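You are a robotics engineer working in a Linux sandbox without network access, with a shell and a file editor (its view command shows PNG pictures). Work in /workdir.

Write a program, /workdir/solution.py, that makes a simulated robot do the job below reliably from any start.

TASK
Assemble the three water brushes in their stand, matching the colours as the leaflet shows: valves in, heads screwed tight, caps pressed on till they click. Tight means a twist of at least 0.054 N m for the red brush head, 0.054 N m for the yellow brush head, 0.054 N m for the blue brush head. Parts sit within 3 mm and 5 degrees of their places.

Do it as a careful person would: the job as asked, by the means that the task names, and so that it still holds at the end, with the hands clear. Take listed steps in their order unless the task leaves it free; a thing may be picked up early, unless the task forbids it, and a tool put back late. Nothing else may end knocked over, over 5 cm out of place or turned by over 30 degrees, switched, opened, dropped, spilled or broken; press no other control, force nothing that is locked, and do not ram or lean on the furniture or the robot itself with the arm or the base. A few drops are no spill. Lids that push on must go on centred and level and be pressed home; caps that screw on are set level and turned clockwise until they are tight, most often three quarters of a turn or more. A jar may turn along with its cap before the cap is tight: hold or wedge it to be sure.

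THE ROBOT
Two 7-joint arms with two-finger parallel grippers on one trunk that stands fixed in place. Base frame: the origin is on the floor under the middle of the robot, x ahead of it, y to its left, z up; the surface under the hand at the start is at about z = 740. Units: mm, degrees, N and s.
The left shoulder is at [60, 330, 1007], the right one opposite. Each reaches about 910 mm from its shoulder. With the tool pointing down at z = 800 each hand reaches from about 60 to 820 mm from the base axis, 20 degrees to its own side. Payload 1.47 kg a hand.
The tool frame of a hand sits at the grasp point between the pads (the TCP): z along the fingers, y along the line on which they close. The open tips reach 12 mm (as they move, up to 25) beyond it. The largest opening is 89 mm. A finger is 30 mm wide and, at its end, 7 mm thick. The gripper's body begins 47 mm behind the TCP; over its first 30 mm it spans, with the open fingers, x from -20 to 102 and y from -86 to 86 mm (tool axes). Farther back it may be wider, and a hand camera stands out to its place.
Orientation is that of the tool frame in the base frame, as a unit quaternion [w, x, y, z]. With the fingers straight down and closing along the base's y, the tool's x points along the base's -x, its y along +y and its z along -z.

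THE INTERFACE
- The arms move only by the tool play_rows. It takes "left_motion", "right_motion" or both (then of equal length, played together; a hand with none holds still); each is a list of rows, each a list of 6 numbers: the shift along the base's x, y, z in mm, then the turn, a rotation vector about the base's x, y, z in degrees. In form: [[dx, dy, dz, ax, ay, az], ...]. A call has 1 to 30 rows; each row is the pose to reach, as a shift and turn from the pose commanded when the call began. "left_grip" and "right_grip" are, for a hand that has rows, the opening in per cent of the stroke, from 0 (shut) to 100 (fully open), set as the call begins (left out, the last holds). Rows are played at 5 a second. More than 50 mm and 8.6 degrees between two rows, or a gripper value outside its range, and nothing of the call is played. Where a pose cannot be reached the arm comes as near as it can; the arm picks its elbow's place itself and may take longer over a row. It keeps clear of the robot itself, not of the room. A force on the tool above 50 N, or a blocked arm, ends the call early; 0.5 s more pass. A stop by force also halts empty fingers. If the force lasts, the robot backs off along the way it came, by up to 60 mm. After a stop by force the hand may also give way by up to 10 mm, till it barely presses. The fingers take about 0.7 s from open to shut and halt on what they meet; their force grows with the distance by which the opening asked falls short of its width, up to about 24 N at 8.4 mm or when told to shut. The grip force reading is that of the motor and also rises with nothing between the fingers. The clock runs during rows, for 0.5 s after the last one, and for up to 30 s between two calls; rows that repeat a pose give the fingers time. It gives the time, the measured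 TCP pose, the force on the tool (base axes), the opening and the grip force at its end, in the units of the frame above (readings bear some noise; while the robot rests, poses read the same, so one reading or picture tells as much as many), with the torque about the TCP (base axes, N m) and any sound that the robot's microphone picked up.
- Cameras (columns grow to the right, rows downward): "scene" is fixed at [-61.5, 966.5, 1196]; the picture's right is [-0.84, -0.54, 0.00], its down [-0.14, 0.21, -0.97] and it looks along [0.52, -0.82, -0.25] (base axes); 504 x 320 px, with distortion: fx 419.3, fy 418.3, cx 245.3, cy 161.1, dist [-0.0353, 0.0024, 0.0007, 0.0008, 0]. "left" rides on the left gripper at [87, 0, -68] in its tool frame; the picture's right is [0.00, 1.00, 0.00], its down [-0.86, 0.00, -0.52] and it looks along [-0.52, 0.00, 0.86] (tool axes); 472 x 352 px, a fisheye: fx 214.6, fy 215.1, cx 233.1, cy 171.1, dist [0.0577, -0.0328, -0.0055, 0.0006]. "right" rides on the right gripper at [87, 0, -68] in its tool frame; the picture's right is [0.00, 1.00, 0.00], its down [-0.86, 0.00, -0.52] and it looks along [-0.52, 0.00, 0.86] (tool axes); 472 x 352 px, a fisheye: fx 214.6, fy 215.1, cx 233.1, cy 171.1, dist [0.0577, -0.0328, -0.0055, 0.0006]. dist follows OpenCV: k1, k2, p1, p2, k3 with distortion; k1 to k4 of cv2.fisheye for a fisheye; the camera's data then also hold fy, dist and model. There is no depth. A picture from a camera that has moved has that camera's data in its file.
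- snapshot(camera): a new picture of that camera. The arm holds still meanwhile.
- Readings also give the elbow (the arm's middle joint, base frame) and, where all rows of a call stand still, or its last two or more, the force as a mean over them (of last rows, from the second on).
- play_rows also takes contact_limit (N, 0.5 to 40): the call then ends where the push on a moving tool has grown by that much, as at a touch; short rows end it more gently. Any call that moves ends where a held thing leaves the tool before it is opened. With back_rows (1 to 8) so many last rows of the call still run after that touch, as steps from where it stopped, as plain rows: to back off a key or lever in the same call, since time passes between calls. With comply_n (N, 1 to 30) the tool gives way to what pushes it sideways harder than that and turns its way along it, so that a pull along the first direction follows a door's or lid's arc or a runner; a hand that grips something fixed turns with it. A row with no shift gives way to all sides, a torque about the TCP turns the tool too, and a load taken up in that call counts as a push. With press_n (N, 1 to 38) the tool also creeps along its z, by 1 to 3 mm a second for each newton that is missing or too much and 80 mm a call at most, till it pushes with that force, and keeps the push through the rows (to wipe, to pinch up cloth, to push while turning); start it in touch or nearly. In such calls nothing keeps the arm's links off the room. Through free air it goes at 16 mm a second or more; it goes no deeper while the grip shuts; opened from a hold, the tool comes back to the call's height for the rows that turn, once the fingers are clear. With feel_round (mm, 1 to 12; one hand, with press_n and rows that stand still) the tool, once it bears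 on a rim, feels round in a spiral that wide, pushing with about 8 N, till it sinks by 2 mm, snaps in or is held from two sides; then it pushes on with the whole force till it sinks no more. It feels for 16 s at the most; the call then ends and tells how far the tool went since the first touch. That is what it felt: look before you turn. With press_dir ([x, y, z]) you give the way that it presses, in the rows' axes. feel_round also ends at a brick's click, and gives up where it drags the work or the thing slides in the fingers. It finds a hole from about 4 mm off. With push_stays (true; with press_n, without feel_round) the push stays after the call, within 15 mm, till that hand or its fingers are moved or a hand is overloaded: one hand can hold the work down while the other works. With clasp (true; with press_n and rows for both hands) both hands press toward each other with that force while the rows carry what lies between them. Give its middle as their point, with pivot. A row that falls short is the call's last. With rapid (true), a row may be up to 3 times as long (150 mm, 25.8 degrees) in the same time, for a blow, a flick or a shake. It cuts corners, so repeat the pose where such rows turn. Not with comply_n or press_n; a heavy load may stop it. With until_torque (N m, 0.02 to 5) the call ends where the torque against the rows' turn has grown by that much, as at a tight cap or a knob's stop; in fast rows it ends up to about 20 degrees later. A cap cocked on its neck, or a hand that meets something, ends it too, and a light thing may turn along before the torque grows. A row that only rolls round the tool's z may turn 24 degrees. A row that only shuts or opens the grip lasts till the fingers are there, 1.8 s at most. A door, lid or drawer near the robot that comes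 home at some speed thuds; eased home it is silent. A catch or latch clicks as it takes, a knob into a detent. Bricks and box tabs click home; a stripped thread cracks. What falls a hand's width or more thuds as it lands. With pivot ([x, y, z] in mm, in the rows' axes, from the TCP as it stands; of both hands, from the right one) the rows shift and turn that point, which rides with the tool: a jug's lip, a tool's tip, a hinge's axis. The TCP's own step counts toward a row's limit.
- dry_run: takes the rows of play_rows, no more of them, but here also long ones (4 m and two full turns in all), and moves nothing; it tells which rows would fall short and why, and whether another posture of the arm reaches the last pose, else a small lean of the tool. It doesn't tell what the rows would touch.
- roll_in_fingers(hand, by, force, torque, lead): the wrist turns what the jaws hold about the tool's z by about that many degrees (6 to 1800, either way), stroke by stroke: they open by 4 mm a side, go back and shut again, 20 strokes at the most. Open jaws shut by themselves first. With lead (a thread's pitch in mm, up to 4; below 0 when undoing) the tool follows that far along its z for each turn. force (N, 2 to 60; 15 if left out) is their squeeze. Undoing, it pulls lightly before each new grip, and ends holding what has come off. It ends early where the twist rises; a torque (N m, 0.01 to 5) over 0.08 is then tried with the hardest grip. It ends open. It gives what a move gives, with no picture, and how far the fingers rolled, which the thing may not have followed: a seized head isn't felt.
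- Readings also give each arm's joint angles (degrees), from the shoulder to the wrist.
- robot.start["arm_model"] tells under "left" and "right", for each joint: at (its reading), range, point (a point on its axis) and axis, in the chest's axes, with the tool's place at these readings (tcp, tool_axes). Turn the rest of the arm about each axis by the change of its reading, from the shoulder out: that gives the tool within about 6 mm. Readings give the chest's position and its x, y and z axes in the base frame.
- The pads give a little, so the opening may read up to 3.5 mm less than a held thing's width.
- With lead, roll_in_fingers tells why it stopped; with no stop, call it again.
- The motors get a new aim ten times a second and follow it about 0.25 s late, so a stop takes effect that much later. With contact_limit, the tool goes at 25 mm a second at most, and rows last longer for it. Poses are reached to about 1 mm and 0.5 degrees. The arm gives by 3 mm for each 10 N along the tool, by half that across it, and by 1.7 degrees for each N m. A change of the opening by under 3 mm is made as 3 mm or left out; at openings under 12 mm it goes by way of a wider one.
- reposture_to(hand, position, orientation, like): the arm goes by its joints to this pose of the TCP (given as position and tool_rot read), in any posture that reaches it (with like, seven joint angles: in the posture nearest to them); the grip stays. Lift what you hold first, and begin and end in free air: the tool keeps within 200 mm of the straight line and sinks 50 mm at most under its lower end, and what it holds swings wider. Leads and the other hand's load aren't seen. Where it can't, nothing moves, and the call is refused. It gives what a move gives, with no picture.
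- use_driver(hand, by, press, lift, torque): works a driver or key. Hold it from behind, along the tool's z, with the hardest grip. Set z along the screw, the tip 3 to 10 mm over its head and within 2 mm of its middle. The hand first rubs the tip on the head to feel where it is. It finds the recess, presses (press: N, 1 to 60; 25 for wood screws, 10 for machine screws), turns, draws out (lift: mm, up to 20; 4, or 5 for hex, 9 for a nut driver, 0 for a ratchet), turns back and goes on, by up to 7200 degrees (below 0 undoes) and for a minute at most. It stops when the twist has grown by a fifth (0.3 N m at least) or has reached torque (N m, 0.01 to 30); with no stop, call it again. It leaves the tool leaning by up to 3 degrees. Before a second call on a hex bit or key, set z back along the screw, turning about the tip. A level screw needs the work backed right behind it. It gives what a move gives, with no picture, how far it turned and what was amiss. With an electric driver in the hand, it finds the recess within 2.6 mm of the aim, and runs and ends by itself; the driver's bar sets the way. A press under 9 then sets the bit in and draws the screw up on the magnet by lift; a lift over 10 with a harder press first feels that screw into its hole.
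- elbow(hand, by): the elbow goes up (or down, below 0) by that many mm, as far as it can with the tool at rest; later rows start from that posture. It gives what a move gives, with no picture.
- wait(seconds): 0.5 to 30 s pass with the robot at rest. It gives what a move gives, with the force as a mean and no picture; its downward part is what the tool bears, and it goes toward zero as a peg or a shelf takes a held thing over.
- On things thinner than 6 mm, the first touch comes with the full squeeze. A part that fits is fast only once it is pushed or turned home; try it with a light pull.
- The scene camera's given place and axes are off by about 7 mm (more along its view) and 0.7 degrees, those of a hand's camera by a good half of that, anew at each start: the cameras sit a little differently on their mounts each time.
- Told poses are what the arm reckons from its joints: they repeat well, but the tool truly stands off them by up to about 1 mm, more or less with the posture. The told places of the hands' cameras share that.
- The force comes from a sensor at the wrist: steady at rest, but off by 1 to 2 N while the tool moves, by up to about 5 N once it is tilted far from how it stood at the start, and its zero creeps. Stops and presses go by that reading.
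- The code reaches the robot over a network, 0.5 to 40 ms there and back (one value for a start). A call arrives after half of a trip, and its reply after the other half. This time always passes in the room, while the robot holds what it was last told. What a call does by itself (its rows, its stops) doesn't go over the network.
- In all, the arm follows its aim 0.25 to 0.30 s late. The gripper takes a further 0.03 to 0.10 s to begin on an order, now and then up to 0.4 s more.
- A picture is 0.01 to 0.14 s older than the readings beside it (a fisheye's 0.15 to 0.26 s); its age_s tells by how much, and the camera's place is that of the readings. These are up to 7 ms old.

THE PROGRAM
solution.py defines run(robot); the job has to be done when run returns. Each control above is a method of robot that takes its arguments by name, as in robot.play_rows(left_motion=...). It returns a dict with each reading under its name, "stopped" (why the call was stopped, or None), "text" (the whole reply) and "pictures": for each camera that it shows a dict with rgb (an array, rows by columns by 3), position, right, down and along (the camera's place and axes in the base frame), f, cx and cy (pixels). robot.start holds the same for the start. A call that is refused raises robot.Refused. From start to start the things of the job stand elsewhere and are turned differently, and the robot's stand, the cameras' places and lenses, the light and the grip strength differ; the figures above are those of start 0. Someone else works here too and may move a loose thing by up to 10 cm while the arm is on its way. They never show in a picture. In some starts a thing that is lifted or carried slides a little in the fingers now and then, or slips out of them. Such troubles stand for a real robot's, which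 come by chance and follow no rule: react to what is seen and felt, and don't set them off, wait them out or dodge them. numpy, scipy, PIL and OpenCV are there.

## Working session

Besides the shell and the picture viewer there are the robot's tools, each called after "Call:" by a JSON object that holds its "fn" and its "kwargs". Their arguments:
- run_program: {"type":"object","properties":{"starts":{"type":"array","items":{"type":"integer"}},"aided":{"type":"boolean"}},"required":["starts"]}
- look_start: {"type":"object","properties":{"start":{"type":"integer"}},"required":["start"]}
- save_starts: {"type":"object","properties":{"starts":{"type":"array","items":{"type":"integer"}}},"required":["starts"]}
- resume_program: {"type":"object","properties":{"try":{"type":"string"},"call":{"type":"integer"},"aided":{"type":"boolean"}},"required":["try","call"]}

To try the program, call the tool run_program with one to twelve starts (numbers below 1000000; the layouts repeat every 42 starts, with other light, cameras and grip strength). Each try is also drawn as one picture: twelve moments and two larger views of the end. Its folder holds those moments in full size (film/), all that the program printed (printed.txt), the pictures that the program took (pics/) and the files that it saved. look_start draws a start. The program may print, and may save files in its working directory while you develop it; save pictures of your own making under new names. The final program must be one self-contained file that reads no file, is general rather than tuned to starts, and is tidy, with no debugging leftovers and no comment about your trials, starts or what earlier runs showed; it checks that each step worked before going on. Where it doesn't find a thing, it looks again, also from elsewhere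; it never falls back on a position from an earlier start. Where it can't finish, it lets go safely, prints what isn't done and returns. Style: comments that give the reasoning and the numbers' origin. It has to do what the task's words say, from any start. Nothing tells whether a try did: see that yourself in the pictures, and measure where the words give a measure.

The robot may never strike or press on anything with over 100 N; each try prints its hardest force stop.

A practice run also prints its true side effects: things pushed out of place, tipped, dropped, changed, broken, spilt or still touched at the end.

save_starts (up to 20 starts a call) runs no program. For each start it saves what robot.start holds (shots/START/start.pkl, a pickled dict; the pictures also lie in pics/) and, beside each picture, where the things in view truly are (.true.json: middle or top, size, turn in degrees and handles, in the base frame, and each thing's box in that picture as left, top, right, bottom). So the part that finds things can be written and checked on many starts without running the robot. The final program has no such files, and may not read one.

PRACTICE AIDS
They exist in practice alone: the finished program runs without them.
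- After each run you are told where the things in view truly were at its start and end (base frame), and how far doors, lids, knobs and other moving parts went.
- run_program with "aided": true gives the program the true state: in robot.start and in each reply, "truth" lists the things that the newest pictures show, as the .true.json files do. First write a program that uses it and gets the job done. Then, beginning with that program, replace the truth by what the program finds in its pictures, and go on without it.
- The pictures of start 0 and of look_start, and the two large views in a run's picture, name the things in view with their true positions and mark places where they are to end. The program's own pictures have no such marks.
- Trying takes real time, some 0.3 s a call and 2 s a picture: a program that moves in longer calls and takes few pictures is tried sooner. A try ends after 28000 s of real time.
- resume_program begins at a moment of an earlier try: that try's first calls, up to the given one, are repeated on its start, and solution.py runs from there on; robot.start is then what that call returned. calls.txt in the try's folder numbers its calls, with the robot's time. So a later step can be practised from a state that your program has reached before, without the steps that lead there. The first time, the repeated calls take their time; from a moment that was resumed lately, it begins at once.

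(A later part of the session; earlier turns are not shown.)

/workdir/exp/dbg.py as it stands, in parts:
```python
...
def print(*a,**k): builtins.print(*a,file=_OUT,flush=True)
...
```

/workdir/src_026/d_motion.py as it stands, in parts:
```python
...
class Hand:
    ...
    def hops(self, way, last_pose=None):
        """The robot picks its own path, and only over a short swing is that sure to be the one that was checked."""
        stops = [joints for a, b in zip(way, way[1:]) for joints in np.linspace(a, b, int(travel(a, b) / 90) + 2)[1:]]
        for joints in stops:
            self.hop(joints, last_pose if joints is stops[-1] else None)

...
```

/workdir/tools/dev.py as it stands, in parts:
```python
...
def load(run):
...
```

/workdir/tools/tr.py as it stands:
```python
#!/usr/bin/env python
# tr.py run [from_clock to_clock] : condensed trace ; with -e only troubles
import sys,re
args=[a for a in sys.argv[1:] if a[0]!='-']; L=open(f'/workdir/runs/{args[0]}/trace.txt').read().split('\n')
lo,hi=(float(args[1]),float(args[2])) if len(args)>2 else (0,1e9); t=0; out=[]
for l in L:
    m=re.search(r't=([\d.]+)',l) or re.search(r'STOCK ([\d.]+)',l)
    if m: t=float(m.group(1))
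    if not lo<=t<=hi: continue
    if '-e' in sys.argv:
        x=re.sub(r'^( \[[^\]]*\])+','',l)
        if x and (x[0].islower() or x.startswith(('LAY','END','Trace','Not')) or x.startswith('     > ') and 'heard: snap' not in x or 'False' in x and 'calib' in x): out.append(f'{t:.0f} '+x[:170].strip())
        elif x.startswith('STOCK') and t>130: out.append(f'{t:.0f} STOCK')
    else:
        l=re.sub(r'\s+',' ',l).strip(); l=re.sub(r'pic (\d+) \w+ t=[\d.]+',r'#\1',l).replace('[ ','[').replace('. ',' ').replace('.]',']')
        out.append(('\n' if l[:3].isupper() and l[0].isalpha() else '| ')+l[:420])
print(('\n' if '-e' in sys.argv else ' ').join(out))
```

```bash
cd /workdir && cat src/d_motion.py src/l_put.py
```

```text
# ---------------------------------------------------------------- moving

# The hand camera in tool axes as designed; each run measures how it really sits.
CAMERA = Pose([86.5, 0, -67.7], frame([-0.516, 0, 0.857], Y))
TRUNK = np.array([[-50.0, 0, 1007, 100]])   # a ball round its top, which a forearm that comes from behind would meet
PARK_OUT = 520.0   # an idle hand waits this far to its own side, clear of everything the other one does


class Hand:
    """One arm with its gripper and camera."""

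    def __init__(self, cell, name):
        self.cell, self.name = cell, name
        self.side = 1 if name == "left" else -1
        start = cell.robot.start
        self.arm = Arm(start["arm_model"][name], np.array(start["chest position"]))
        self.mount = Pose(np.zeros(3), np.eye(3))   # the camera's true pose in its told pose
        self.bias = np.zeros(3)                     # from where the arm reckons it is to where it is
        self.white = np.ones(3)                     # the table's colour in this camera
        self.held = None                            # the part in the fingers, in tool axes
        self.asked = self.pose

    def read(self, what):
        return np.array(self.cell.reply[f"{self.name}_{what}"], float)

    @property
    def told_pose(self):
        w, x, y, z = self.read("tool_rot")
        return Pose(self.read("position"), Rotation.from_quat([x, y, z, w]).as_matrix())

    @property
    def pose(self):
        return self.told_pose + self.bias

    @property
    def joints(self):
        return self.read("joint angles")

    @property
    def opening(self):
        return float(self.read("width"))

    @property
    def other(self):
        return self.cell.hands[HANDS[self.name == "left"]]

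    def tool_balls(self, opening=None):
        opening = self.opening if opening is None else opening
        balls = [finger_balls(opening)[::5], palm_balls(opening)]
        return np.vstack(balls + ([self.held.balls()] if self.held else []))

    def room(self, joints, solids, tool_balls):
        """The least gap of the whole arm to the table's things, to the other arm, to its own hand and to the trunk."""
        links, tool = self.arm.balls(joints), placed(tool_balls, self.arm.chain(joints)[0])
        other = np.vstack([self.other.arm.balls(self.other.joints), placed(palm_balls(STROKE), self.other.pose)])
        mine = np.vstack([links, tool[tool[:, 3] > 12]])
        return min(clearance(np.vstack([links, tool]), solids), gap(mine, other) - 40,
                   gap(tool[::2], links[:6]), gap(links[:-1], TRUNK))

    def posture(self, pose, solids, near=None, need=8.0, opening=None, tool_balls=None):
        """The cheapest clear posture for a pose as (cost, joints), or None."""
        near = self.joints if near is None else near
        balls = self.tool_balls(opening) if tool_balls is None else tool_balls
        found = [(travel(near, joints) + self.arm.strain(joints), joints) for joints in self.arm.postures(pose, near)]
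        for cost, joints in sorted(found, key=lambda option: option[0]):
            if self.room(joints, solids, balls) >= need:
                return cost, joints
        return None

    def raised(self, joints, by, solids):
        """The roomiest posture that has the tool so much higher, or drawn inward as well; None if there is none."""
        tool, balls = self.arm.chain(joints)[0], self.tool_balls()
        inward = unit(self.arm.points[0] + 330 * X + Y * self.side * 60 - tool.p) * [1, 1, 0]
        options = [self.arm.solve(tool + by * step, joints) for step in (Z, Z + inward, 0.3 * Z + inward)]
        return max((option for option in options if option is not None), key=lambda option: self.room(option, solids, balls), default=None)

    def tightest(self, way, solids):
        """Where a way lacks room the most, as (lack, leg, joints), or None if it is clear."""
        balls, lacks = self.tool_balls(), []
        ends = [(self.room(end, solids, balls), end) for end in (way[0], way[-1])]
        for leg, (a, b) in enumerate(zip(way, way[1:])):
            for joints in np.linspace(a, b, int(np.abs(b - a).max() / 3) + 3)[1:-1]:
                # 30 mm of room on the way; near an end, no more than that end has, plus a little per degree.
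                need = min(30, *(room - 3 + 0.3 * np.abs(joints - end).max() for room, end in ends))
                lacks.append((need - self.room(joints, solids, balls), leg, joints))
        worst = max(lacks, key=lambda lack: lack[0])
        return worst if worst[0] > 0 else None

    def route(self, goal, solids):
        """Postures to pass on the way to the goal. It is raised wherever it is tight; where that doesn't do, the hand
        rises first and comes down last."""
        for lift in (0, 60, 130):
            lifted = [self.raised(end, lift, solids) for end in (self.joints, goal) if lift]
            way = [self.joints, *(joints for joints in lifted if joints is not None), goal]
            for _ in range(5 if lift else 3):
                tight = self.tightest(way, solids)
                if tight is None:
                    return way
                lack, leg, joints = tight
                joints = self.raised(joints, lack + 35, solids)
                if joints is None:
                    break
                way.insert(leg + 1, joints)
        raise Trouble(f"the {self.name} hand finds no clear way")

    def go(self, goal, pose=None):
        """Goes by the joints to a posture, round the things on the table."""
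        solids = self.cell.world.solids()
        try:
            way = self.route(goal, solids)
        except Trouble:
            self.hops(self.route(self.home(), solids))
            way = self.route(goal, solids)
        self.hops(way, pose)

    def hops(self, way, last_pose=None):
        """The robot picks its own path, and only over a short swing is that sure to be the one that was checked."""
        stops = [joints for a, b in zip(way, way[1:]) for joints in np.linspace(a, b, int(travel(a, b) / 90) + 2)[1:]]
        for joints in stops:
            self.hop(joints, last_pose if joints is stops[-1] else None)

    def hop(self, goal, pose=None, depth=0):
        """The robot refuses a swing that sags or bulges much; halves of the same swing do neither."""
        pose = pose or self.arm.chain(goal)[0]
        x, y, z, w = Rotation.from_matrix(pose.R).as_quat().tolist()
        try:
            self.cell.call("reposture_to", hand=self.name, position=(pose.p - self.bias).tolist(), orientation=[w, x, y, z],
                           like=goal.tolist())
            self.asked = pose
        except self.cell.robot.Refused:
            if depth == 3:
                self.glide(pose)
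            else:
                self.hop((self.joints + goal) / 2, None, depth + 1)
                self.hop(goal, pose, depth + 1)
        if np.linalg.norm(self.pose.p - pose.p) > 12:
            raise Trouble(f"the {self.name} hand was held up on its way")
        if np.linalg.norm(self.read("elbow") - self.arm.chain(goal)[1][3]) > 60:
            raise Trouble(f"the {self.name} arm took another posture than the one that was checked")

    def home(self, out=330.0):
        """A posture high over the table's near edge, fingers down and forward."""
        pose = Pose([430, self.side * out, 1030], frame(-Z + 0.4 * X, X))
        return self.arm.solve(pose, [0, -10, 0, 120, 0, 50, 0])

    def park(self):
        if self.pose.p[1] * self.side < PARK_OUT - 30:
            self.go(self.home(PARK_OUT))

    def rows(self, rows, opening=None, **options):
        """Plays rows and tells why they stopped, or None."""
        options[f"{self.name}_motion"] = np.asarray(rows, float).tolist()
        if opening is not None:
            options[f"{self.name}_grip"] = float(np.clip(100 * opening / STROKE, 0, 100))
        return self.cell.call("play_rows", **options)["stopped"]

    @property
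    def aim(self):
        """The pose that rows count from. It is the one last asked for, which the arm misses by some 0.5 mm, anew
        for each pose; where the arm is far from that, it was stopped and counts from where it is."""
        now = self.pose
        on_course = np.linalg.norm(self.asked.p - now.p) < 1.8 and np.linalg.norm(turn_between(self.asked.R, now.R)) < 1.5
        return self.asked if on_course else now

    def glide(self, pose, step=35.0, **options):
        """A straight move. Tells why it stopped, or None."""
        while True:
            start = self.aim
            move = np.r_[pose.p - start.p, turn_between(start.R, pose.R)]
            count = int(max(np.linalg.norm(move[:3]) / step, np.linalg.norm(move[3:]) / 8)) + 1
            stopped = self.rows([move * (i + 1) / count for i in range(count)][:30], **options)
            # After a touch the robot counts from the line, as far along as the tool got.
            share = (self.pose.p - start.p) @ move[:3] / (move[:3] @ move[:3] + 1e-6) if stopped else min(30 / count, 1)
            self.asked = start.toward(pose, share)
            if stopped or count <= 30:
                return stopped

    def spin(self, middle, to, step=22.0, **options):
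        """Turns the tool about the vertical to so many degrees clockwise from the middle pose. Tells why it stopped,
        or None."""
        by = to + turn_between(middle.R, self.aim.R)[2]
        count = int(abs(by) / (step if middle.axis[2] < -0.999 else 8)) + 1   # only a pure roll may have longer rows
        self.asked = middle.spun(to)
        # The last row comes twice, since the wrist lags behind.
        return self.rows([[0, 0, 0, 0, 0, -by * min(i + 1, count) / count] for i in range(count + 1)], **options)

    def grip(self, opening):
        self.rows(np.zeros((1, 6)), opening)

    def reach(self, pose, solids=None):
        """Goes to a pose by whatever way is clear."""
        found = self.posture(pose, self.cell.world.solids() if solids is None else solids, need=3)
        if found is None:
            raise Trouble(f"the {self.name} hand can't reach its place")
        self.go(found[1], pose)

    def picture(self):
        """A picture is up to 0.26 s older than the readings, so the arm rests for it first. Every picture also shows
        how a held part sits by now."""
        self.cell.call("wait", seconds=0.5)
        view = View(self.cell.robot.snapshot(camera=self.name)["pictures"][self.name], self)
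        if holding(self):
            self.held = sight_held(self.held, view)
            view.cover([(view.tool @ self.held.pose)(vertices) for vertices, _ in self.held.pieces()])
        return view

    def viewpoint(self, target, eyes):
        """The cheapest clear (joints, pose) that has the target in sight from one of the given camera places."""
        solids, now, balls = self.cell.world.solids(), self.pose, self.tool_balls()
        options = []
        for rank, eye in enumerate(eyes):
            ray, cost = unit(target - eye), 30 * rank + self.cell.whim(120)
            # The fingers hide the picture's lower third, so the target goes in its middle or up to 26 degrees higher.
            for roll, high in itertools.product(range(0, 360, 30), (0, 13, 26)):
                R = frame(ray, X + 0.01 * Y) @ turn(Z, roll) @ turn(X, -high)
                pose = Pose(eye, R) @ CAMERA.inverse()
                if pose.axis[2] < -0.4 and self.arm.may_reach(pose) and clearance(placed(balls, pose), solids) >= 15:
                    outward = unit((pose.p - self.arm.points[0]) * [1, 1, 0])
                    awkward = angle(pose.axis, 0.3 * outward - Z) + 0.15 * angle(pose.R[:, 0], outward)
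                    options.append((cost + awkward + 0.5 * np.linalg.norm(turn_between(now.R, pose.R)), pose))
        reached = []
        for cost, pose in sorted(options, key=lambda option: option[0])[:25]:
            found = len(reached) < 4 and self.posture(pose, solids, need=15)
            if found:
                reached.append((cost + 0.2 * found[0], found[1], pose))
        return min(reached, key=lambda option: option[0])[1:] if reached else None

    def look(self, target, eyes):
        found = self.viewpoint(target, eyes)
        if found is None:
            raise Trouble(f"the {self.name} hand finds no place to look from")
        self.go(*found)
        return self.picture().without_stand()


def gap(balls, others):
    apart = np.linalg.norm(balls[:, None, :3] - others[None, :, :3], axis=2)
    return float((apart - balls[:, None, 3] - others[None, :, 3]).min())


def travel(a, b):
    """The cost of going between two postures; the last joint only spins the hand, so it counts less."""
    return float(np.linalg.norm((a - b) * [1, 1, 1, 1, 1, 1, 0.6]))


class Cell:
    """The robot, its latest readings and its picture of the table."""

    def __init__(self, robot):
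        self.robot, self.reply, self.world = robot, robot.start, World()
        self.hands = {name: Hand(self, name) for name in HANDS}
        self.clicks = 0     # heard so far
        self.setbacks = 0   # since the work last got further than ever
        self.chance = np.random.default_rng(0)

    def call(self, what, **arguments):
        self.reply = getattr(self.robot, what)(**arguments)
        self.clicks += any(line.startswith("heard") and ("snap" in line or "click" in line) for line in self.reply["text"].splitlines())
        return self.reply

    def whim(self, size):
        """A random cost that comes in after a setback, so that the same choice isn't made over and over."""
        return self.chance.uniform(0, size) * min(self.setbacks / 2, 1)

    def nearest_first(self, point):
        return sorted(self.hands.values(), key=lambda hand: -hand.side * point[1])




# ---------------------------------------------------------------- putting a part in

class StandMoved(Trouble):
    """The stand isn't where it was thought to be."""


class Amiss(Trouble):
    """The top part of a brush is missing or sits wrongly."""

    def __init__(self, what, colour):
        super().__init__(what)
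        self.colour = colour


def brush_pieces(world, colour):
    """What shows of a brush as far as it is built, in its barrel's axes."""
    kinds, base = world.built[colour], world.seat("barrel", colour).inverse()
    pieces = Part("barrel", colour, None).pieces()["head" in kinds:]   # a head covers the neck
    if kinds[-1] == "barrel":
        return pieces + [(ring(BORE_RADIUS, LENGTH["barrel"]), "dark")]
    lift = REST["head"] if kinds[-1] == "head" and ("head", colour) not in world.fast else 0
    for kind, shown in {"valve": [("valve", slice(1, 3))], "head": [("head", slice(3))], "cap": [("head", slice(1)), ("cap", slice(1))]}[kinds[-1]]:
        part = Part(kind, colour, base @ world.seat(kind, colour) + Z * lift)
        pieces += [(part.pose(vertices), material) for vertices, material in part.pieces()[shown]]
    return pieces


def sight_brush(world, colour, views):
    """The pose of a barrel in its socket, where it can lean by 2 degrees. The stand may have crept a little; if
    neither it nor the brush shows where it should, it was moved."""
    stand, stand_support = fit(stand_marks(world), world.stand, views, [3, 3, 0, 0, 0, 2], reach=8, solids=world.brush_solids())
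    if stand_support > 0.6:
        world.stand = stand
    barrel = world.seat("barrel", colour)
    if world.built[colour]:
        leaning = [barrel.nudged([0, 0, 0, x, y, 0]) for x, y in grid((0, -1.5, 1.5), (0, -1.5, 1.5))]
        seen, support = best_fit(brush_pieces(world, colour), leaning, views, [0.7, 0.7, 0.5, 1.5, 1.5, 1], SOCKET_DEPTH / 2 * Z,
                                 4.0, world.fixtures() + world.brush_solids(but=colour))
        if support > 0.4:
            return seen
    if stand_support > 0.6:
        return barrel
    raise StandMoved("the stand isn't where it was")


def check_top(world, colour, barrel, view):
    """Before it is covered, the last part put in must show where it belongs. A valve in its seat has an edge along 0.8
    of its outline or more, one that lies across the neck along 0.6; of a clear barrel, far less may show."""
    kind = world.built[colour][-1] if world.built[colour] else None
    if kind in ("barrel", "valve"):
        pose = barrel + barrel.axis * (world.seat(kind, colour).p[2] - barrel.p[2])
        pieces, solids = Part(kind, colour, pose).pieces()[kind == "valve":], world.fixtures() + world.brush_solids(but=colour)
        if shows(view, pose(outline(pieces, pose, view)[0]), solids).mean() > 0.5 \
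                and fit(pieces, pose, [view], [0.7, 0.7, 0.5, 0, 0, 0], reach=2.5, solids=solids)[1] < (0.7 if kind == "valve" else 0.15):
            raise Amiss(f"the {kind} of the {colour} brush doesn't show as it should", colour)


def sight_held(held, view):
    """The part as it sits in the fingers now. It can slide between the pads, mostly toward their tips, and swing
    about their line, no more."""
    pivot = held.pose.local(tip_depth(view.opening) * Z)[2] * Z
    slid = [view.tool @ (held.pose + by * Z) for by in (0, 2.5, 5, 7.5, 10)]
    pose, _ = best_fit(held.pieces(), slid, [view], [0.1, 1, 1, 2, 0.1, 0], pivot, 4.0, clearly=0.15)
    return held.at(view.tool.inverse() @ pose)


# Where to try, across the pads and along them. The chamfers catch 1.5 mm; a swing between the pads is hard to see, and
# puts the foot farther off, most of all a long barrel's.
FEELERS = [(0, 0), (0, 1.5), (0, -1.5), (0, 3), (0, -3), (1.5, 0), (-1.5, 0), (0, 4.5), (0, -4.5),
           (1.7, 1.7), (-1.7, -1.7), (-1.7, 1.7), (1.7, -1.7)]


def feel_in(hand, home, kind):
    """Lowers the part by feel. Where it stands on a rim, it is lifted and tried again a little to the side.
    Tells if it went in."""
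    depth = ENTRY[kind] - REST[kind]
    height = depth + 3
    for across, along in FEELERS:
        place = home + home.R @ hand.held.pose.R @ [across, along * (1.4 if kind == "barrel" else 1), 0]
        hand.glide(place + Z * height, contact_limit=4)
        stopped = hand.glide(place - 5 * Z, step=1.4, contact_limit=3)
        if not stopped or "blocked" in stopped:   # there is nothing under the part, or something under the arm
            return False
        if 1.5 < hand.pose.p[2] - home.p[2] < depth - 4 and holding(hand):   # it is past the rim, and only rubs
            hand.glide(place - 2 * Z, step=1.4, contact_limit=6)
        short = hand.pose.p[2] - home.p[2]
        if short < 0.55 * depth or not holding(hand):
            return True
        height = short + 4
        hand.glide(hand.aim + 4 * Z)
    return False


def take_aim(hand, colour, yaw, aside, views):
    """Takes one more picture, and gives the poses for putting the held part in as the pictures now have it."""
    world, kind = hand.cell.world, hand.held.kind
    views.append(hand.picture())
    barrel = sight_brush(world, colour, views)
    if len(views) == 1:
        check_top(world, colour, barrel, views[0])
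    seat = world.seat(kind, colour).nudged([0, 0, 0, 0, 0, yaw])
    seat.p[:2] = barrel(Z * (seat.p[2] + ENTRY[kind] / 2 - barrel.p[2]))[:2]
    return approach(hand.held, seat, aside)


def put(hand, colour):
    """Carries the held part to its place in that colour's socket, sets it in and lets go."""
    world, kind, views = hand.cell.world, hand.held.kind, []
    found = plan_put(hand, hand.held, colour)
    if found is None:
        raise Trouble(f"the {hand.name} hand can't put the {hand.held} in as it holds it")
    joints, yaw, aside = found
    hand.go(joints, approach(hand.held, world.seat(kind, colour).nudged([0, 0, 0, 0, 0, yaw]), aside)[0])
    check_hold(hand)
    _, risen, over, _ = take_aim(hand, colour, yaw, aside, views)
    if (hand.glide(risen, contact_limit=5) or hand.glide(over, contact_limit=5)) and holding(hand):
        hand.glide(risen + 20 * Z)
        raise StandMoved(f"the {hand.held} met something on its way over the stand")
    _, _, over, home = take_aim(hand, colour, yaw, aside, views)
    # A part that slips out here may well drop in; pressing or screwing it will tell.
    if holding(hand) and not feel_in(hand, home, kind) and holding(hand):
        hand.glide(over + 10 * Z)
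        raise Trouble(f"the {hand.held} doesn't go in")
    hand.grip(WIDTH[kind] + 12)
    hand.held = None
    world.built[colour].append(kind)
    hand.glide(hand.aim + (-25 * home.axis * [1, 1, 0] + 12 * Z), step=10.0)
    hand.glide(over + (-45 * home.axis + 25 * Z))
```

```bash
cd /workdir && cat tools/t.sh; cat exp/dbg.py | head -140; grep -n "" runs/026_start130/trace.txt | sed -n 1,5p | cut -c1-200
```

```text
#!/bin/sh
# t.sh run from to : short trace
/workdir/tools/tr.py "$@" | sed -E 's/sight_brush fit ([0-9.]+) \[[^]]*\]/st \1/g; s/ w [0-9.]+//g; s/touch (feel_in|press) //g; s/\| stopped in[^|]*//; s/pick fit ([0-9.]+) \[[^]]*\]/pf \1/' | cut -c1-${W:-620}


# ---- dev hooks
import pickle, time, os, traceback
np.set_printoptions(precision=2,suppress=True,linewidth=200)
import builtins
_OUT=open('trace.txt','w')
def print(*a,**k): builtins.print(*a,file=_OUT,flush=True)
LOG=[]; TAG=['survey']; T={}; LAST=[None]; CELL=[None]
START=int(os.getcwd().split('start')[-1]) if 'start' in os.getcwd() else -1
def dump_world(w):
    P=lambda p:None if p is None else (p.p,p.R)
    return dict(stand=P(w.stand),slots=dict(w.slots),leaflet=P(w.leaflet),boards=[(b.pose.p,b.pose.R,b.railed) for b in w.boards],loose=[(p.kind,p.colour,p.pose.p,p.pose.R) for p in w.loose],clutter=[(np.packbits(s.outside<0),s.outside.shape,s.step) for s in w.clutter],built={k:list(v) for k,v in w.built.items()},fast=set(w.fast))
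_V=View.__init__
def _init(s,pic,hand):
    import sys
    _V(s,pic,hand); h=hand.held; f=sys._getframe(1); names=[]
    while f: names.append(f.f_code.co_name); f=f.f_back
    tag='calib' if 'circle_stand' in names else 'survey' if 'survey' in names else [n for n in names if n not in('picture','look','wrapped','<listcomp>','take_aim','come_down')][0]
    LOG.append(dict(tag=tag,cam=hand.name,pic=pic,read={k:v for k,v in hand.cell.reply.items() if k not in('pictures','truth','text')},truth=LAST[0],
        held=h and (h.kind,h.colour,h.pose.p,h.pose.R),mount=(hand.mount.p,hand.mount.R),bias=hand.bias,white=hand.white,world=dump_world(hand.cell.world)))
    print(f'  pic {len(LOG)-1} {tag} t={hand.cell.reply["clock"]}')
View.__init__=_init
_C=Cell.__init__
def _cinit(s,robot):
    class R:
        def __getattr__(s,k):
            f=getattr(robot,k)
            if not callable(f) or k=='Refused': return f
            def g(**a):
                r=f(**a)
                x=' | '.join(l for l in r.get('text','').split('\n') if l and not l.startswith(('left_','right_','chest','clock','stops so')) and 'joints allow' not in l and not l.startswith('hardest'))
                if x and k!='snapshot' and 'truth' not in x and 'changed by as much' not in x and 'torque grew' not in x or 'heard' in x: print('     >',k,r.get('clock'),x.replace('the force on the tool changed by as much as was asked; the commanded pose now lies on the row\'s line, as far along as the tool got','touch')[:300])
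                return r
            return g
        def snapshot(s,**k):
            r=robot.snapshot(**k); LAST[0]=r.get('truth')
            for t in r.get('truth',[]):
                if 'centre' in t: T[t['name'],tuple(t['centre'])]=t
            return r
    _C(s,R()); CELL[0]=s
Cell.__init__=_cinit
def truth(*keys):
    r=CELL[0].robot.snapshot(camera='scene')
    for t in r.get('truth',[]):
        if all(k in t['name'] for k in keys): print('    truth',{k:v for k,v in t.items() if k not in('box','size')})
def describe(g):
    t=g.held.pose.inverse(); tip=t([0,0,tip_depth(WIDTH[g.held.kind])]); a=g.held.pose.axis
    return f"pitch {angle(a,-Z):.0f} side {np.sign(a[0]+1e-6):.0f} tip {tip[1:]} open {g.opening} merit {g.merit:.2f} tilt {angle(g.tool.axis,-Z):.0f}"
SNAPS=[]; HOPS=[]
def save(): pickle.dump(dict(log=LOG,truth=list(T.values()),snaps=SNAPS,hops=HOPS),open('log.pkl','wb'))
def _tinit(s,what):
    Exception.__init__(s,what); c=CELL[0]
    e=dict(what=what,read={k:v for k,v in c.reply.items() if k not in('pictures','truth','text')},world=dump_world(c.world),truth=LAST[0])
    for n,h in c.hands.items(): e[n]=dict(bias=h.bias,mount=(h.mount.p,h.mount.R),held=h.held and (h.held.kind,h.held.colour,h.held.pose.p,h.held.pose.R),goal=getattr(h,'goal',None))
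    SNAPS.append(e); print(f'  snap {len(SNAPS)-1} t={c.reply["clock"]}',what)
Trouble.__init__=_tinit
_R=Hand.route
def _route(s,goal,solids):
    s.goal=goal; return _R(s,goal,solids)
Hand.route=_route
_H=Hand.hop
def _hop(s,goal,pose=None,depth=0):
    a=s.joints; t=s.cell.reply['clock']
    try: _H(s,goal,pose,depth)
    finally:
        HOPS.append((s.name,t,s.cell.reply['clock'],a,goal,s.joints,depth))
        if np.abs(s.joints-goal).max()>20: print('     > hop off',a.round(),goal.round(),s.joints.round())
Hand.hop=_hop


def _wrap(name,after=None,before=None):
    f=globals()[name]
    def wrapped(*a,**k):
        if before: before(*a,**k)
        r=f(*a,**k)
        if after: after(r,*a,**k)
        return r
    globals()[name]=wrapped
def _caller(n=3):
    import sys
    f=sys._getframe(n); return f.f_code.co_name
def _clock(): return CELL[0].reply['clock']
def _near_truth(p):
    ts=[t for t in (LAST[0] or []) if 'centre' in t and p.kind in t['name'] and (p.colour or '') in t['name']]
    if not ts: return ''
    L={'red':58,'yellow':60,'blue':63}[p.colour] if p.kind=='head' else LENGTH[p.kind]; m=p.pose(L/2*Z)
    t=min(ts,key=lambda t:np.linalg.norm(m-t['centre'])); return f"err {(m-t['centre']).round(1)} tilt {angle(p.pose.axis,Z):.0f}/{t['tilt']}"
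_fit=fit
def fit(*a,**k):
    r=_fit(*a,**k); c=_caller(2)
    if c in('sight_brush','come_down'): print(f'     {c} fit {r[1]:.2f}',r[0].p.round(1))
    return r
_wrap('best_fit',lambda r,*a,**k:_caller()=='sight_brush' and print(f'     brush {r[1]:.2f}',r[0](102*Z).round(1)))
def _sh(r,held,view):
    s=_fit(r.pieces(),view.tool@r.pose,[view],np.zeros(6),reach=1.5)[1]
    print(f'     held {s:.2f}',held.pose.local(r.middle).round(1)-MIDDLE[r.kind]*Z,f'{angle(held.pose.axis,r.pose.axis):.1f}',_near_truth(r.at(view.tool@r.pose)))
_wrap('sight_held',_sh)
_wrap('examine',lambda r,h,p:print('   examined',p,p.middle.round(1),p.pose.axis,_near_truth(p)),lambda h,p:print(f'EXAMINE {p} {h.name} t={_clock()}',p.middle.round()))
_wrap('pick',lambda r,h,*a:print('   picked w',h.opening),lambda h,p,g,j:print(f'PICK {p} {h.name} t={_clock()}',describe(g)))
_wrap('plan_shove',lambda r,h,p:print(f'SHOVE {p} {h.name} t={_clock()}',r and (r[1].p,r[1].axis,r[1].R[:,1],r[2])))
_wrap('put',None,lambda h,c:print(f'PUT {h.held} {c} t={_clock()}'))
_wrap('feel_in',lambda r,h,home,k:print('   in',r),lambda h,home,k:print('   home',home.p.round(1)))
_wrap('lay_down',None,lambda h:print(f'LAY {h.held} t={_clock()}'))
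_wrap('press',None,lambda h,k,c:print(f'PRESS {k} {c} t={_clock()}'))
_wrap('screw',None,lambda h,c:print(f'SCREW {c} t={_clock()}'))
_wrap('get_over',lambda r,h,c,*a:print('   over',r[0].name,r[1].p.round(1),f'lean {angle(r[1].axis,-Z):.0f}',[(t['name'].split()[-1],t['centre'],t['tilt']) for t in LAST[0] or [] if 'centre' in t and np.linalg.norm(np.array(t['centre'][:2])-r[1].p[:2])<20 and t['centre'][2]>790]))
_wrap('take_stock',lambda r,c,*a:print('STOCK',_clock(),'stand',c.world.stand.p.round(),'boards',len(c.world.boards),'clutter',len(c.world.clutter),[f'{p} {p.middle.round()}' for p in c.world.loose]))
_wrap('calibrate',lambda r,h,*a:print('   calib',h.name,r,h.mount.p,h.bias))
_G=Hand.glide
def _glide(s,pose,*a,**k):
    r=_G(s,pose,*a,**k)
    if r: print(f'     touch {_caller(2)} lim {k.get("contact_limit")} at',s.pose.p.round(1),'short',(s.pose.p-pose.p).round(1),'F',s.read('wrist_force'),'w',s.opening)
    return r
Hand.glide=_glide
_GR=Hand.grip
def _grip(s,o):
    _GR(s,o)
    if _caller(2) in('pick','take_out') and o==0: print('     shut',s.opening)
Hand.grip=_grip
_S=Hand.spin
def _spin(s,m,to,*a,**k):
    r=_S(s,m,to,*a,**k)
    if to not in(-110,-60,-45): _OUT.write(f' [{to:.0f}{"!" if r else ""} {s.read("torque")[2]:.2f}]')
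    return r
Hand.spin=_spin
_run=run
def run(robot):
    t0=time.time(); c0=time.process_time()
    try: _run(robot)
    except Exception: print(traceback.format_exc()); builtins.print(traceback.format_exc()[-200:])
    finally:
        save(); w=CELL[0].world; print('END',_clock(),'real',round(time.time()-t0),'cpu',round(time.process_time()-c0))
        builtins.print(len(w.fast),'fast; clock',_clock(),'real',round(time.time()-t0),'cpu',round(time.process_time()-c0))
1:  pic 0 survey t=11.3
2:  pic 1 survey t=15.1
3:  pic 2 survey t=18.9
4:  snap 0 t=18.9 the left hand can't reach its place
5:  snap 1 t=18.9 the left hand can't reach its place
```

```bash
cd /workdir && awk '/PUT blue barrel/{f=1} f{print} /EXAMINE/&&f{n++; if(n>=1) exit}' runs/026_start130/trace.txt | cut -c1-220 | head -70; grep -nE "snap [0-9]+ t|hop off" runs/026_start130/trace.txt | cut -c1-250; grep -E "hop off|snap [0-9]+ t" runs/026_start134/trace.txt runs/026_start126/trace.txt runs/026_start133/trace.txt runs/026_start139/trace.txt| cut -c1-250
```

```text
PUT blue barrel blue t=275.7
  pic 29 put t=285.2
     held 0.38 [ 0.  -0.2  0.1] 0.3 err [-2.5 -1.6 -3. ] tilt 0/0
     sight_brush fit 1.00 [554.9  67.4 776. ]
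  pic 30 put t=290.5
     held 0.58 [ 0.  -0.3  0.2] 0.4 err [-2.1 -1.6 -3.6] tilt 1/0
     sight_brush fit 0.86 [554.2  67.4 776. ]
   home [568.9   9.  826.6]
   in False
  snap 2 t=298.6 the blue barrel doesn't go in
the blue barrel doesn't go in
PUT blue barrel blue t=298.6
  pic 31 put t=300.9
     held 0.43 [ 0.  -0.1  0. ] 0.5 err [-2.6 -1.5 -3.4] tilt 0/0
     sight_brush fit 0.89 [555.2  66.2 776. ]
  pic 32 put t=306.3
     held 0.63 [ 0.  -0.2  0.1] 0.2 err [-2.2 -2.2 -3.6] tilt 0/1
     sight_brush fit 0.77 [555.2  66.2 776. ]
   home [569.7   7.8 826.7]
     touch feel_in lim 3 at [569.8   8.5 849.4] short [ 0.1  0.7 27.7] F [-1.   2.5  1. ] w 20.0
     touch feel_in lim 6 at [569.6   8.8 848. ] short [-0.1  1.  23.3] F [-1.1  2.6  0.6] w 20.0
     touch feel_in lim 3 at [568.3   6.5 851.2] short [ 0.3 -0.1 29.5] F [-0.7  1.9  1.2] w 20.0
     touch feel_in lim 3 at [571.    9.1 849.5] short [-0.4  0.1 27.8] F [-1.1  1.9  0.9] w 20.0
     touch feel_in lim 6 at [571.    9.1 849.5] short [-0.4  0.1 24.8] F [-1.   2.1  0.9] w 20.0
     touch feel_in lim 3 at [566.8   5.3 851.3] short [ 0.5 -0.1 29.6] F [-0.4  1.9  1.5] w 20.0
     touch feel_in lim 3 at [573.4  10.1 851.4] short [ 0.3 -0.1 29.7] F [-0.4  1.8  1.4] w 20.0
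     touch feel_in lim 3 at [569.    9.5 823.5] short [0.2 0.5 1.8] F [-0.5  2.   1.4] w 20.0
   in True
PRESS barrel blue t=336.6
  pic 33 get_over t=343.3
     sight_brush fit 0.98 [556.2  67.3 776. ]
     brush 0.73 [588.   22.6 850. ]
   over left [589.   21.9 874.3] lean 0 [('barrel', [588.0, 24.0, 799.0], 0)]
     touch press lim 2 at [589.3  22.3 870.5] short [0.3 0.4 1.3] F [-0.3  0.2  0.3] w 0.0
     touch press lim 6 at [589.7  21.6 870.6] short [ 0.7 -0.3 11.4] F [-0.4  0.4  0.6] w 0.0
EXAMINE valve left t=354.6 [607. 251. 760.]
4:  snap 0 t=18.9 the left hand can't reach its place
5:  snap 1 t=18.9 the left hand can't reach its place
90:  snap 2 t=298.6 the blue barrel doesn't go in
147:  snap 3 t=425.9 the valve isn't where it seemed to be
178:  snap 4 t=525.1 the valve doesn't go in
224:  snap 5 t=646.5 the left hand was held up on its way
225:     > hop off [ 25.   0.   9. 140. -36.  58. -47.] [ 43.   8.   7. 132. -74.  75.  67.] [ 23.  -6.   8. 144. -38.  47. -22.]
244:  snap 6 t=714.0 the valve isn't between the fingers
281:  snap 7 t=848.3 the valve doesn't go in
369:  snap 8 t=1226.8 the right arm took another posture than the one that was checked
370:     > hop off [ 60.   2. -30. 145.   2. -25.   1.] [ 68.  20. -32. 154.   0. -71.  10.] [107.  70. -86. 152. -13. -76.  72.]
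runs/026_start134/trace.txt:  snap 0 t=1025.5 the right arm took another posture than the one that was checked
runs/026_start134/trace.txt:     > hop off [-41.  20.  44. 135. -45.  -1. -29.] [-26.  36.  17. 143. -71. -70.  -1.] [-64.  54.  52. 146. -77. -41. -14.]
runs/026_start126/trace.txt:     > hop off [ 59.   3.   6. 135. -87.  95. 139.] [ 27.   2.  19. 114. -43.  91.  65.] [ 47.   1.  -1. 114. -43.  91.  64.]
runs/026_start126/trace.txt:     > hop off [ 47.   1.  -1. 114. -43.  91.  64.] [-5. -0. 31. 94.  0. 87. -9.] [36. -0. -9. 93.  0. 87. -9.]
runs/026_start133/trace.txt:  snap 0 t=58.5 the right hand can't reach its place
runs/026_start133/trace.txt:  snap 1 t=58.5 the right hand can't reach its place
runs/026_start133/trace.txt:     > hop off [ 42.   0.   2. 123. -46.  77.  69.] [ 10.   2.  17. 103.  -1.  75.  -4.] [ 32.   2.  -5. 103.  -0.  75.  -4.]
runs/026_start139/trace.txt:  snap 0 t=23.0 the left hand can't reach its place
runs/026_start139/trace.txt:  snap 1 t=32.6 the left hand can't reach its place
runs/026_start139/trace.txt:  snap 2 t=468.7 the valve isn't where it seemed to be
runs/026_start139/trace.txt:  snap 3 t=990.1 the right hand was held up on its way
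runs/026_start139/trace.txt:     > hop off [-22.  36.  11.  89.  43.  75. -59.] [ -26.   21.   23.  119.   79.   61. -135.] [-21.  28.  15. 101.  52.  66. -84.]
```

```bash
cd /workdir && export OMP_NUM_THREADS=1 && cat > exp/q15.py <<'EOF'
import pickle,glob,numpy as np
np.set_printoptions(precision=0,suppress=True,linewidth=200)
s=pickle.load(open('shots/41/start.pkl','rb')); print(s['arm_model']['right']['range'])
H=[]
for f in sorted(glob.glob('runs/02[4-6]_start*/log.pkl')):
    for h in pickle.load(open(f,'rb'))['hops']: H.append((f[5:-8],)+h)
pickle.dump(H,open('v/hops.pkl','wb'))
print(len(H))
g=np.array([h[5] for h in H]); a=np.array([h[4] for h in H]); r=np.array([h[6] for h in H])
off=np.abs(g-r).max(axis=1)
for lo in range(-80,100,10):
    m=(g[:,5]>=lo)&(g[:,5]<lo+10); print(lo,m.sum(),(off[m]>20).sum())
for h,o in zip(H,off):
    if o>20 and abs(h[5][1])>8: print(h[0],h[1],h[2],h[3]-h[2],h[4],h[5],h[6],h[7])
EOF
python exp/q15.py; awk '/PUT valve/{f=1} f{print} /EXAMINE|PRESS/{f=0}' runs/026_start130/trace.txt | cut -c1-160 | head -110
```

```text
[[-175.0, 175.0], [-116.0, 118.0], [-175.0, 175.0], [-3.0, 181.0], [-175.0, 175.0], [-95.0, 178.0], [-175.0, 175.0]]
6858
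-80 12 2
-70 57 2
-60 109 0
-50 158 0
-40 73 2
-30 171 0
-20 178 0
-10 193 10
0 310 1
10 618 2
20 627 0
30 440 0
40 871 0
50 765 0
60 922 1
70 792 2
80 441 1
90 106 1
024_start18 right 858.1 5.699999999999932 [-36.  34.  23. 124. -61. -28.  30.] [-38.  43.  25. 135. -79. -63.   1.] [  92.  -86.  -96.  152.   26.   -6. -118.] 0
024_start18 right 984.2 0.599999999999909 [  31.    9.  -17.  132.  -26.   29. -109.] [  31.  -11.  -14.  161.  -40.   13. -125.] [  31.    9.  -17.  132.  -26.   29. -109.] 0
025_start36 right 1186.0 1.900000000000091 [-20.  51.  16.  98. -52. -31.  17.] [-24.  52.  18. 115. -73. -72.   9.] [  2.  51. -11. 112. -60. -89.  19.] 0
025_start38 left 211.1 1.4000000000000057 [138.  61. -83. 135. 136.   2. -63.] [139.  65. -82. 135. 142.   1. -64.] [137.  60. -85. 132. 165.  -2. -94.] 3
025_start38 left 212.5 0.8000000000000114 [137.  60. -85. 132. 165.  -2. -94.] [140.  70. -81. 135. 148.  -1. -65.] [137.  60. -85. 132. 165.  -2. -94.] 3
025_start38 left 211.1 2.200000000000017 [138.  61. -83. 135. 136.   2. -63.] [140.  70. -81. 135. 148.  -1. -65.] [137.  60. -85. 132. 165.  -2. -94.] 2
025_start38 left 209.1 4.200000000000017 [136.  55. -85. 137. 120.   7. -54.] [140.  70. -81. 135. 148.  -1. -65.] [137.  60. -85. 132. 165.  -2. -94.] 1
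025_start38 left 207.8 5.5 [132.  40. -90. 138.  93.  15. -44.] [140.  70. -81. 135. 148.  -1. -65.] [137.  60. -85. 132. 165.  -2. -94.] 0
025_start38 left 216.2 0.700000000000017 [135.  63. -83. 128. 172.  -3. -99.] [134.  69. -78. 127. 158.  -4. -78.] [135.  63. -84. 128. 172.  -3. -99.] 3
025_start38 left 215.4 1.5 [136.  63. -84. 129. 172.  -3. -99.] [134.  69. -78. 127. 158.  -4. -78.] [135.  63. -84. 128. 172.  -3. -99.] 2
025_start38 left 213.3 3.5999999999999943 [137.  60. -85. 132. 165.  -2. -94.] [134.  69. -78. 127. 158.  -4. -78.] [135.  63. -84. 128. 172.  -3. -99.] 1
025_start38 left 213.3 3.5999999999999943 [137.  60. -85. 132. 165.  -2. -94.] [132.  77. -71. 122. 152.  -6. -61.] [135.  63. -84. 128. 172.  -3. -99.] 0
025_start38 left 216.9 2.0 [135.  63. -84. 128. 172.  -3. -99.] [132.  77. -71. 122. 152.  -6. -61.] [135.  63. -84. 128. 172.  -3. -99.] 0
025_start38 left 218.9 2.0 [135.  63. -84. 128. 172.  -3. -99.] [132.  77. -71. 122. 152.  -6. -61.] [135.  63. -84. 128. 172.  -3. -99.] 0
026_start130 left 644.9 1.6000000000000227 [ 25.   0.   9. 140. -36.  58. -47.] [ 43.   8.   7. 132. -74.  75.  67.] [ 23.  -6.   8. 144. -38.  47. -22.] 0
026_start130 right 1224.5 2.2999999999999545 [ 60.   2. -30. 145.   2. -25.   1.] [ 68.  20. -32. 154.   0. -71.  10.] [107.  70. -86. 152. -13. -76.  72.] 0
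026_start134 right 1023.8 1.7000000000000455 [-41.  20.  44. 135. -45.  -1. -29.] [-26.  36.  17. 143. -71. -70.  -1.] [-64.  54.  52. 146. -77. -41. -14.] 0
026_start139 right 988.6 1.5 [-22.  36.  11.  89.  43.  75. -59.] [ -26.   21.   23.  119.   79.   61. -135.] [-21.  28.  15. 101.  52.  66. -84.] 0
PUT valve red t=383.0
  pic 37 put t=386.9
     held 1.00 [ 0.   0.  -0.1] 0.3 err [-0.7 -0.8 -0.8] tilt 0/1
     sight_brush fit 1.00 [556.5  67.8 776. ]
     brush 0.73 [522.9 113.7 850. ]
  pic 38 put t=393.6
     held 1.00 [-0.   0.1  0. ] 0.4 err [-0.1 -0.3 -0.1] tilt 0/1
     sight_brush fit 0.99 [556.1  68.1 776. ]
     brush 0.74 [523.  113.9 849.9]
   home [523.2 113.7 876.6]
     touch feel_in lim 3 at [523.5 113.  876.1] short [ 0.3 -0.7  4.5] F [-0.4  0.1  0.5] w 11.6
   in True
PRESS valve red t=401.7
PUT valve yellow t=498.9
  pic 51 put t=507.4
     held 1.00 [-0.   0.3 -0.6] 0.2 err [-3.  -1.5 -3.8] tilt 0/0
     sight_brush fit 0.00 [554.3  67.6 776. ]
     brush 0.78 [552.   65.8 849.7]
  pic 52 put t=512.8
     held 1.00 [-0.  -0.1  0. ] 0.3 err [-2.9 -1.  -4.1] tilt 0/0
     sight_brush fit 0.00 [554.3  67.6 776. ]
     brush 0.59 [551.5  66.  849.7]
   home [531.4  58.5 866.9]
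     touch feel_in lim 3 at [532.2  58.3 873.1] short [ 0.8 -0.2 11.2] F [-0.6  2.2  2.7] w 11.2
     touch feel_in lim 3 at [530.2  58.3 873.2] short [ 0.2  0.3 11.3] F [-0.4  2.4  2.5] w 11.2
   in False
  snap 4 t=525.1 the valve doesn't go in
the valve doesn't go in
PUT valve yellow t=525.1
  pic 53 put t=528.3
     held 0.95 [ 0.  -0.1 -0.1] 0.1 err [-2.5 -1.5 -3.3] tilt 0/1
     sight_brush fit 1.00 [553.1  67.1 776. ]
     brush 0.73 [552.1  65.7 849.9]
  pic 54 put t=533.7
     held 1.00 [ 0.  -0.1 -0.1] 0.2 err [-2.8 -1.5 -4. ] tilt 0/1
     sight_brush fit 0.00 [553.1  67.1 776. ]
     brush 0.59 [552.2  66.3 849.9]
   home [532.   58.6 867.2]
     touch feel_in lim 3 at [532.3  57.9 873.1] short [ 0.3 -0.7 11. ] F [-0.5  2.2  2.7] w 11.2
     touch feel_in lim 6 at [532.6  58.  873. ] short [ 0.6 -0.6  7.9] F [-0.7  2.2  2.6] w 11.2
     touch feel_in lim 3 at [531.   58.  873.3] short [ 0.4 -0.  11.2] F [-0.5  2.2  2.8] w 11.2
     touch feel_in lim 3 at [534.1  59.4 863.4] short [0.7 0.3 1.3] F [-0.6  2.2  3. ] w 11.2
   in True
PRESS valve yellow t=550.2
PUT valve blue t=640.2
     > reposture_to 646.5 heard: thud | stopped (left hand): the held thing left the tool; the commanded pose is now the measured one
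  snap 5 t=646.5 the left hand was held up on its way
     > hop off [ 25.   0.   9. 140. -36.  58. -47.] [ 43.   8.   7. 132. -74.  75.  67.] [ 23.  -6.   8. 144. -38.  47. -22.]
the left hand was held up on its way
  pic 62 survey t=650.0
  pic 63 survey t=653.2
  pic 64 survey t=656.1
  pic 65 survey t=662.5
  pic 66 survey t=665.5
  pic 67 survey t=670.1
STOCK 670.1 stand [556.  69. 776.] boards 2 clutter 1 ['red cap [ 659. -260.  759.]', 'yellow head [ 702. -218.  758.]', 'blue head [ 711. -166.  758.]', 'blue 
EXAMINE valve left t=670.1 [371. 492. 744.]
PUT valve blue t=832.0
  pic 88 put t=837.1
     held 0.86 [-0.  -0.1 -0.3] 0.5 err [ 0.8  2.2 -3.3] tilt 1/0
     sight_brush fit 0.00 [555.1  69.9 776. ]
     brush 0.79 [588.6  28.  849.8]
  pic 89 put t=842.6
     held 1.00 [ 0.  -0.  -0.1] 0.2 err [ 0.6  2.5 -3.1] tilt 0/0
     sight_brush fit 0.00 [555.1  69.9 776. ]
     brush 0.65 [588.7  28.  849.7]
   home [597.6  47.7 866.4]
   in False
  snap 7 t=848.3 the valve doesn't go in
the valve doesn't go in
PUT valve blue t=848.3
  pic 90 put t=864.1
     held 1.00 [ 0.  -0.1 -0.1] 0.4 err [-2.8 -2.1 -3.4] tilt 1/1
     sight_brush fit 1.00 [552.7  68.2 776. ]
     brush 0.82 [583.4  22.2 849.9]
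  pic 91 put t=869.6
     held 1.00 [ 0.  -0.2  0. ] 0.5 err [-2.2 -1.7 -4.1] tilt 0/1
     sight_brush fit 1.00 [552.5  68.1 776. ]
     brush 0.68 [584.   22.  849.8]
   home [563.5  14.2 866.9]
     touch feel_in lim 3 at [563.8  13.4 873.2] short [ 0.3 -0.8 11.4] F [-1.   2.1  1.9] w 10.8
     touch feel_in lim 3 at [562.2  13.3 872.8] short [ 0.1 -0.4 11. ] F [-0.7  2.2  2.3] w 10.8
     touch feel_in lim 6 at [562.4  12.8 873. ] short [ 0.3 -0.9  8.2] F [-0.9  2.4  2.7] w 10.8
     touch feel_in lim 3 at [565.4  14.8 862.9] short [0.5 0.1 1.1] F [-0.7  2.3  2.3] w 10.8
   in True
PRESS valve blue t=886.7
```

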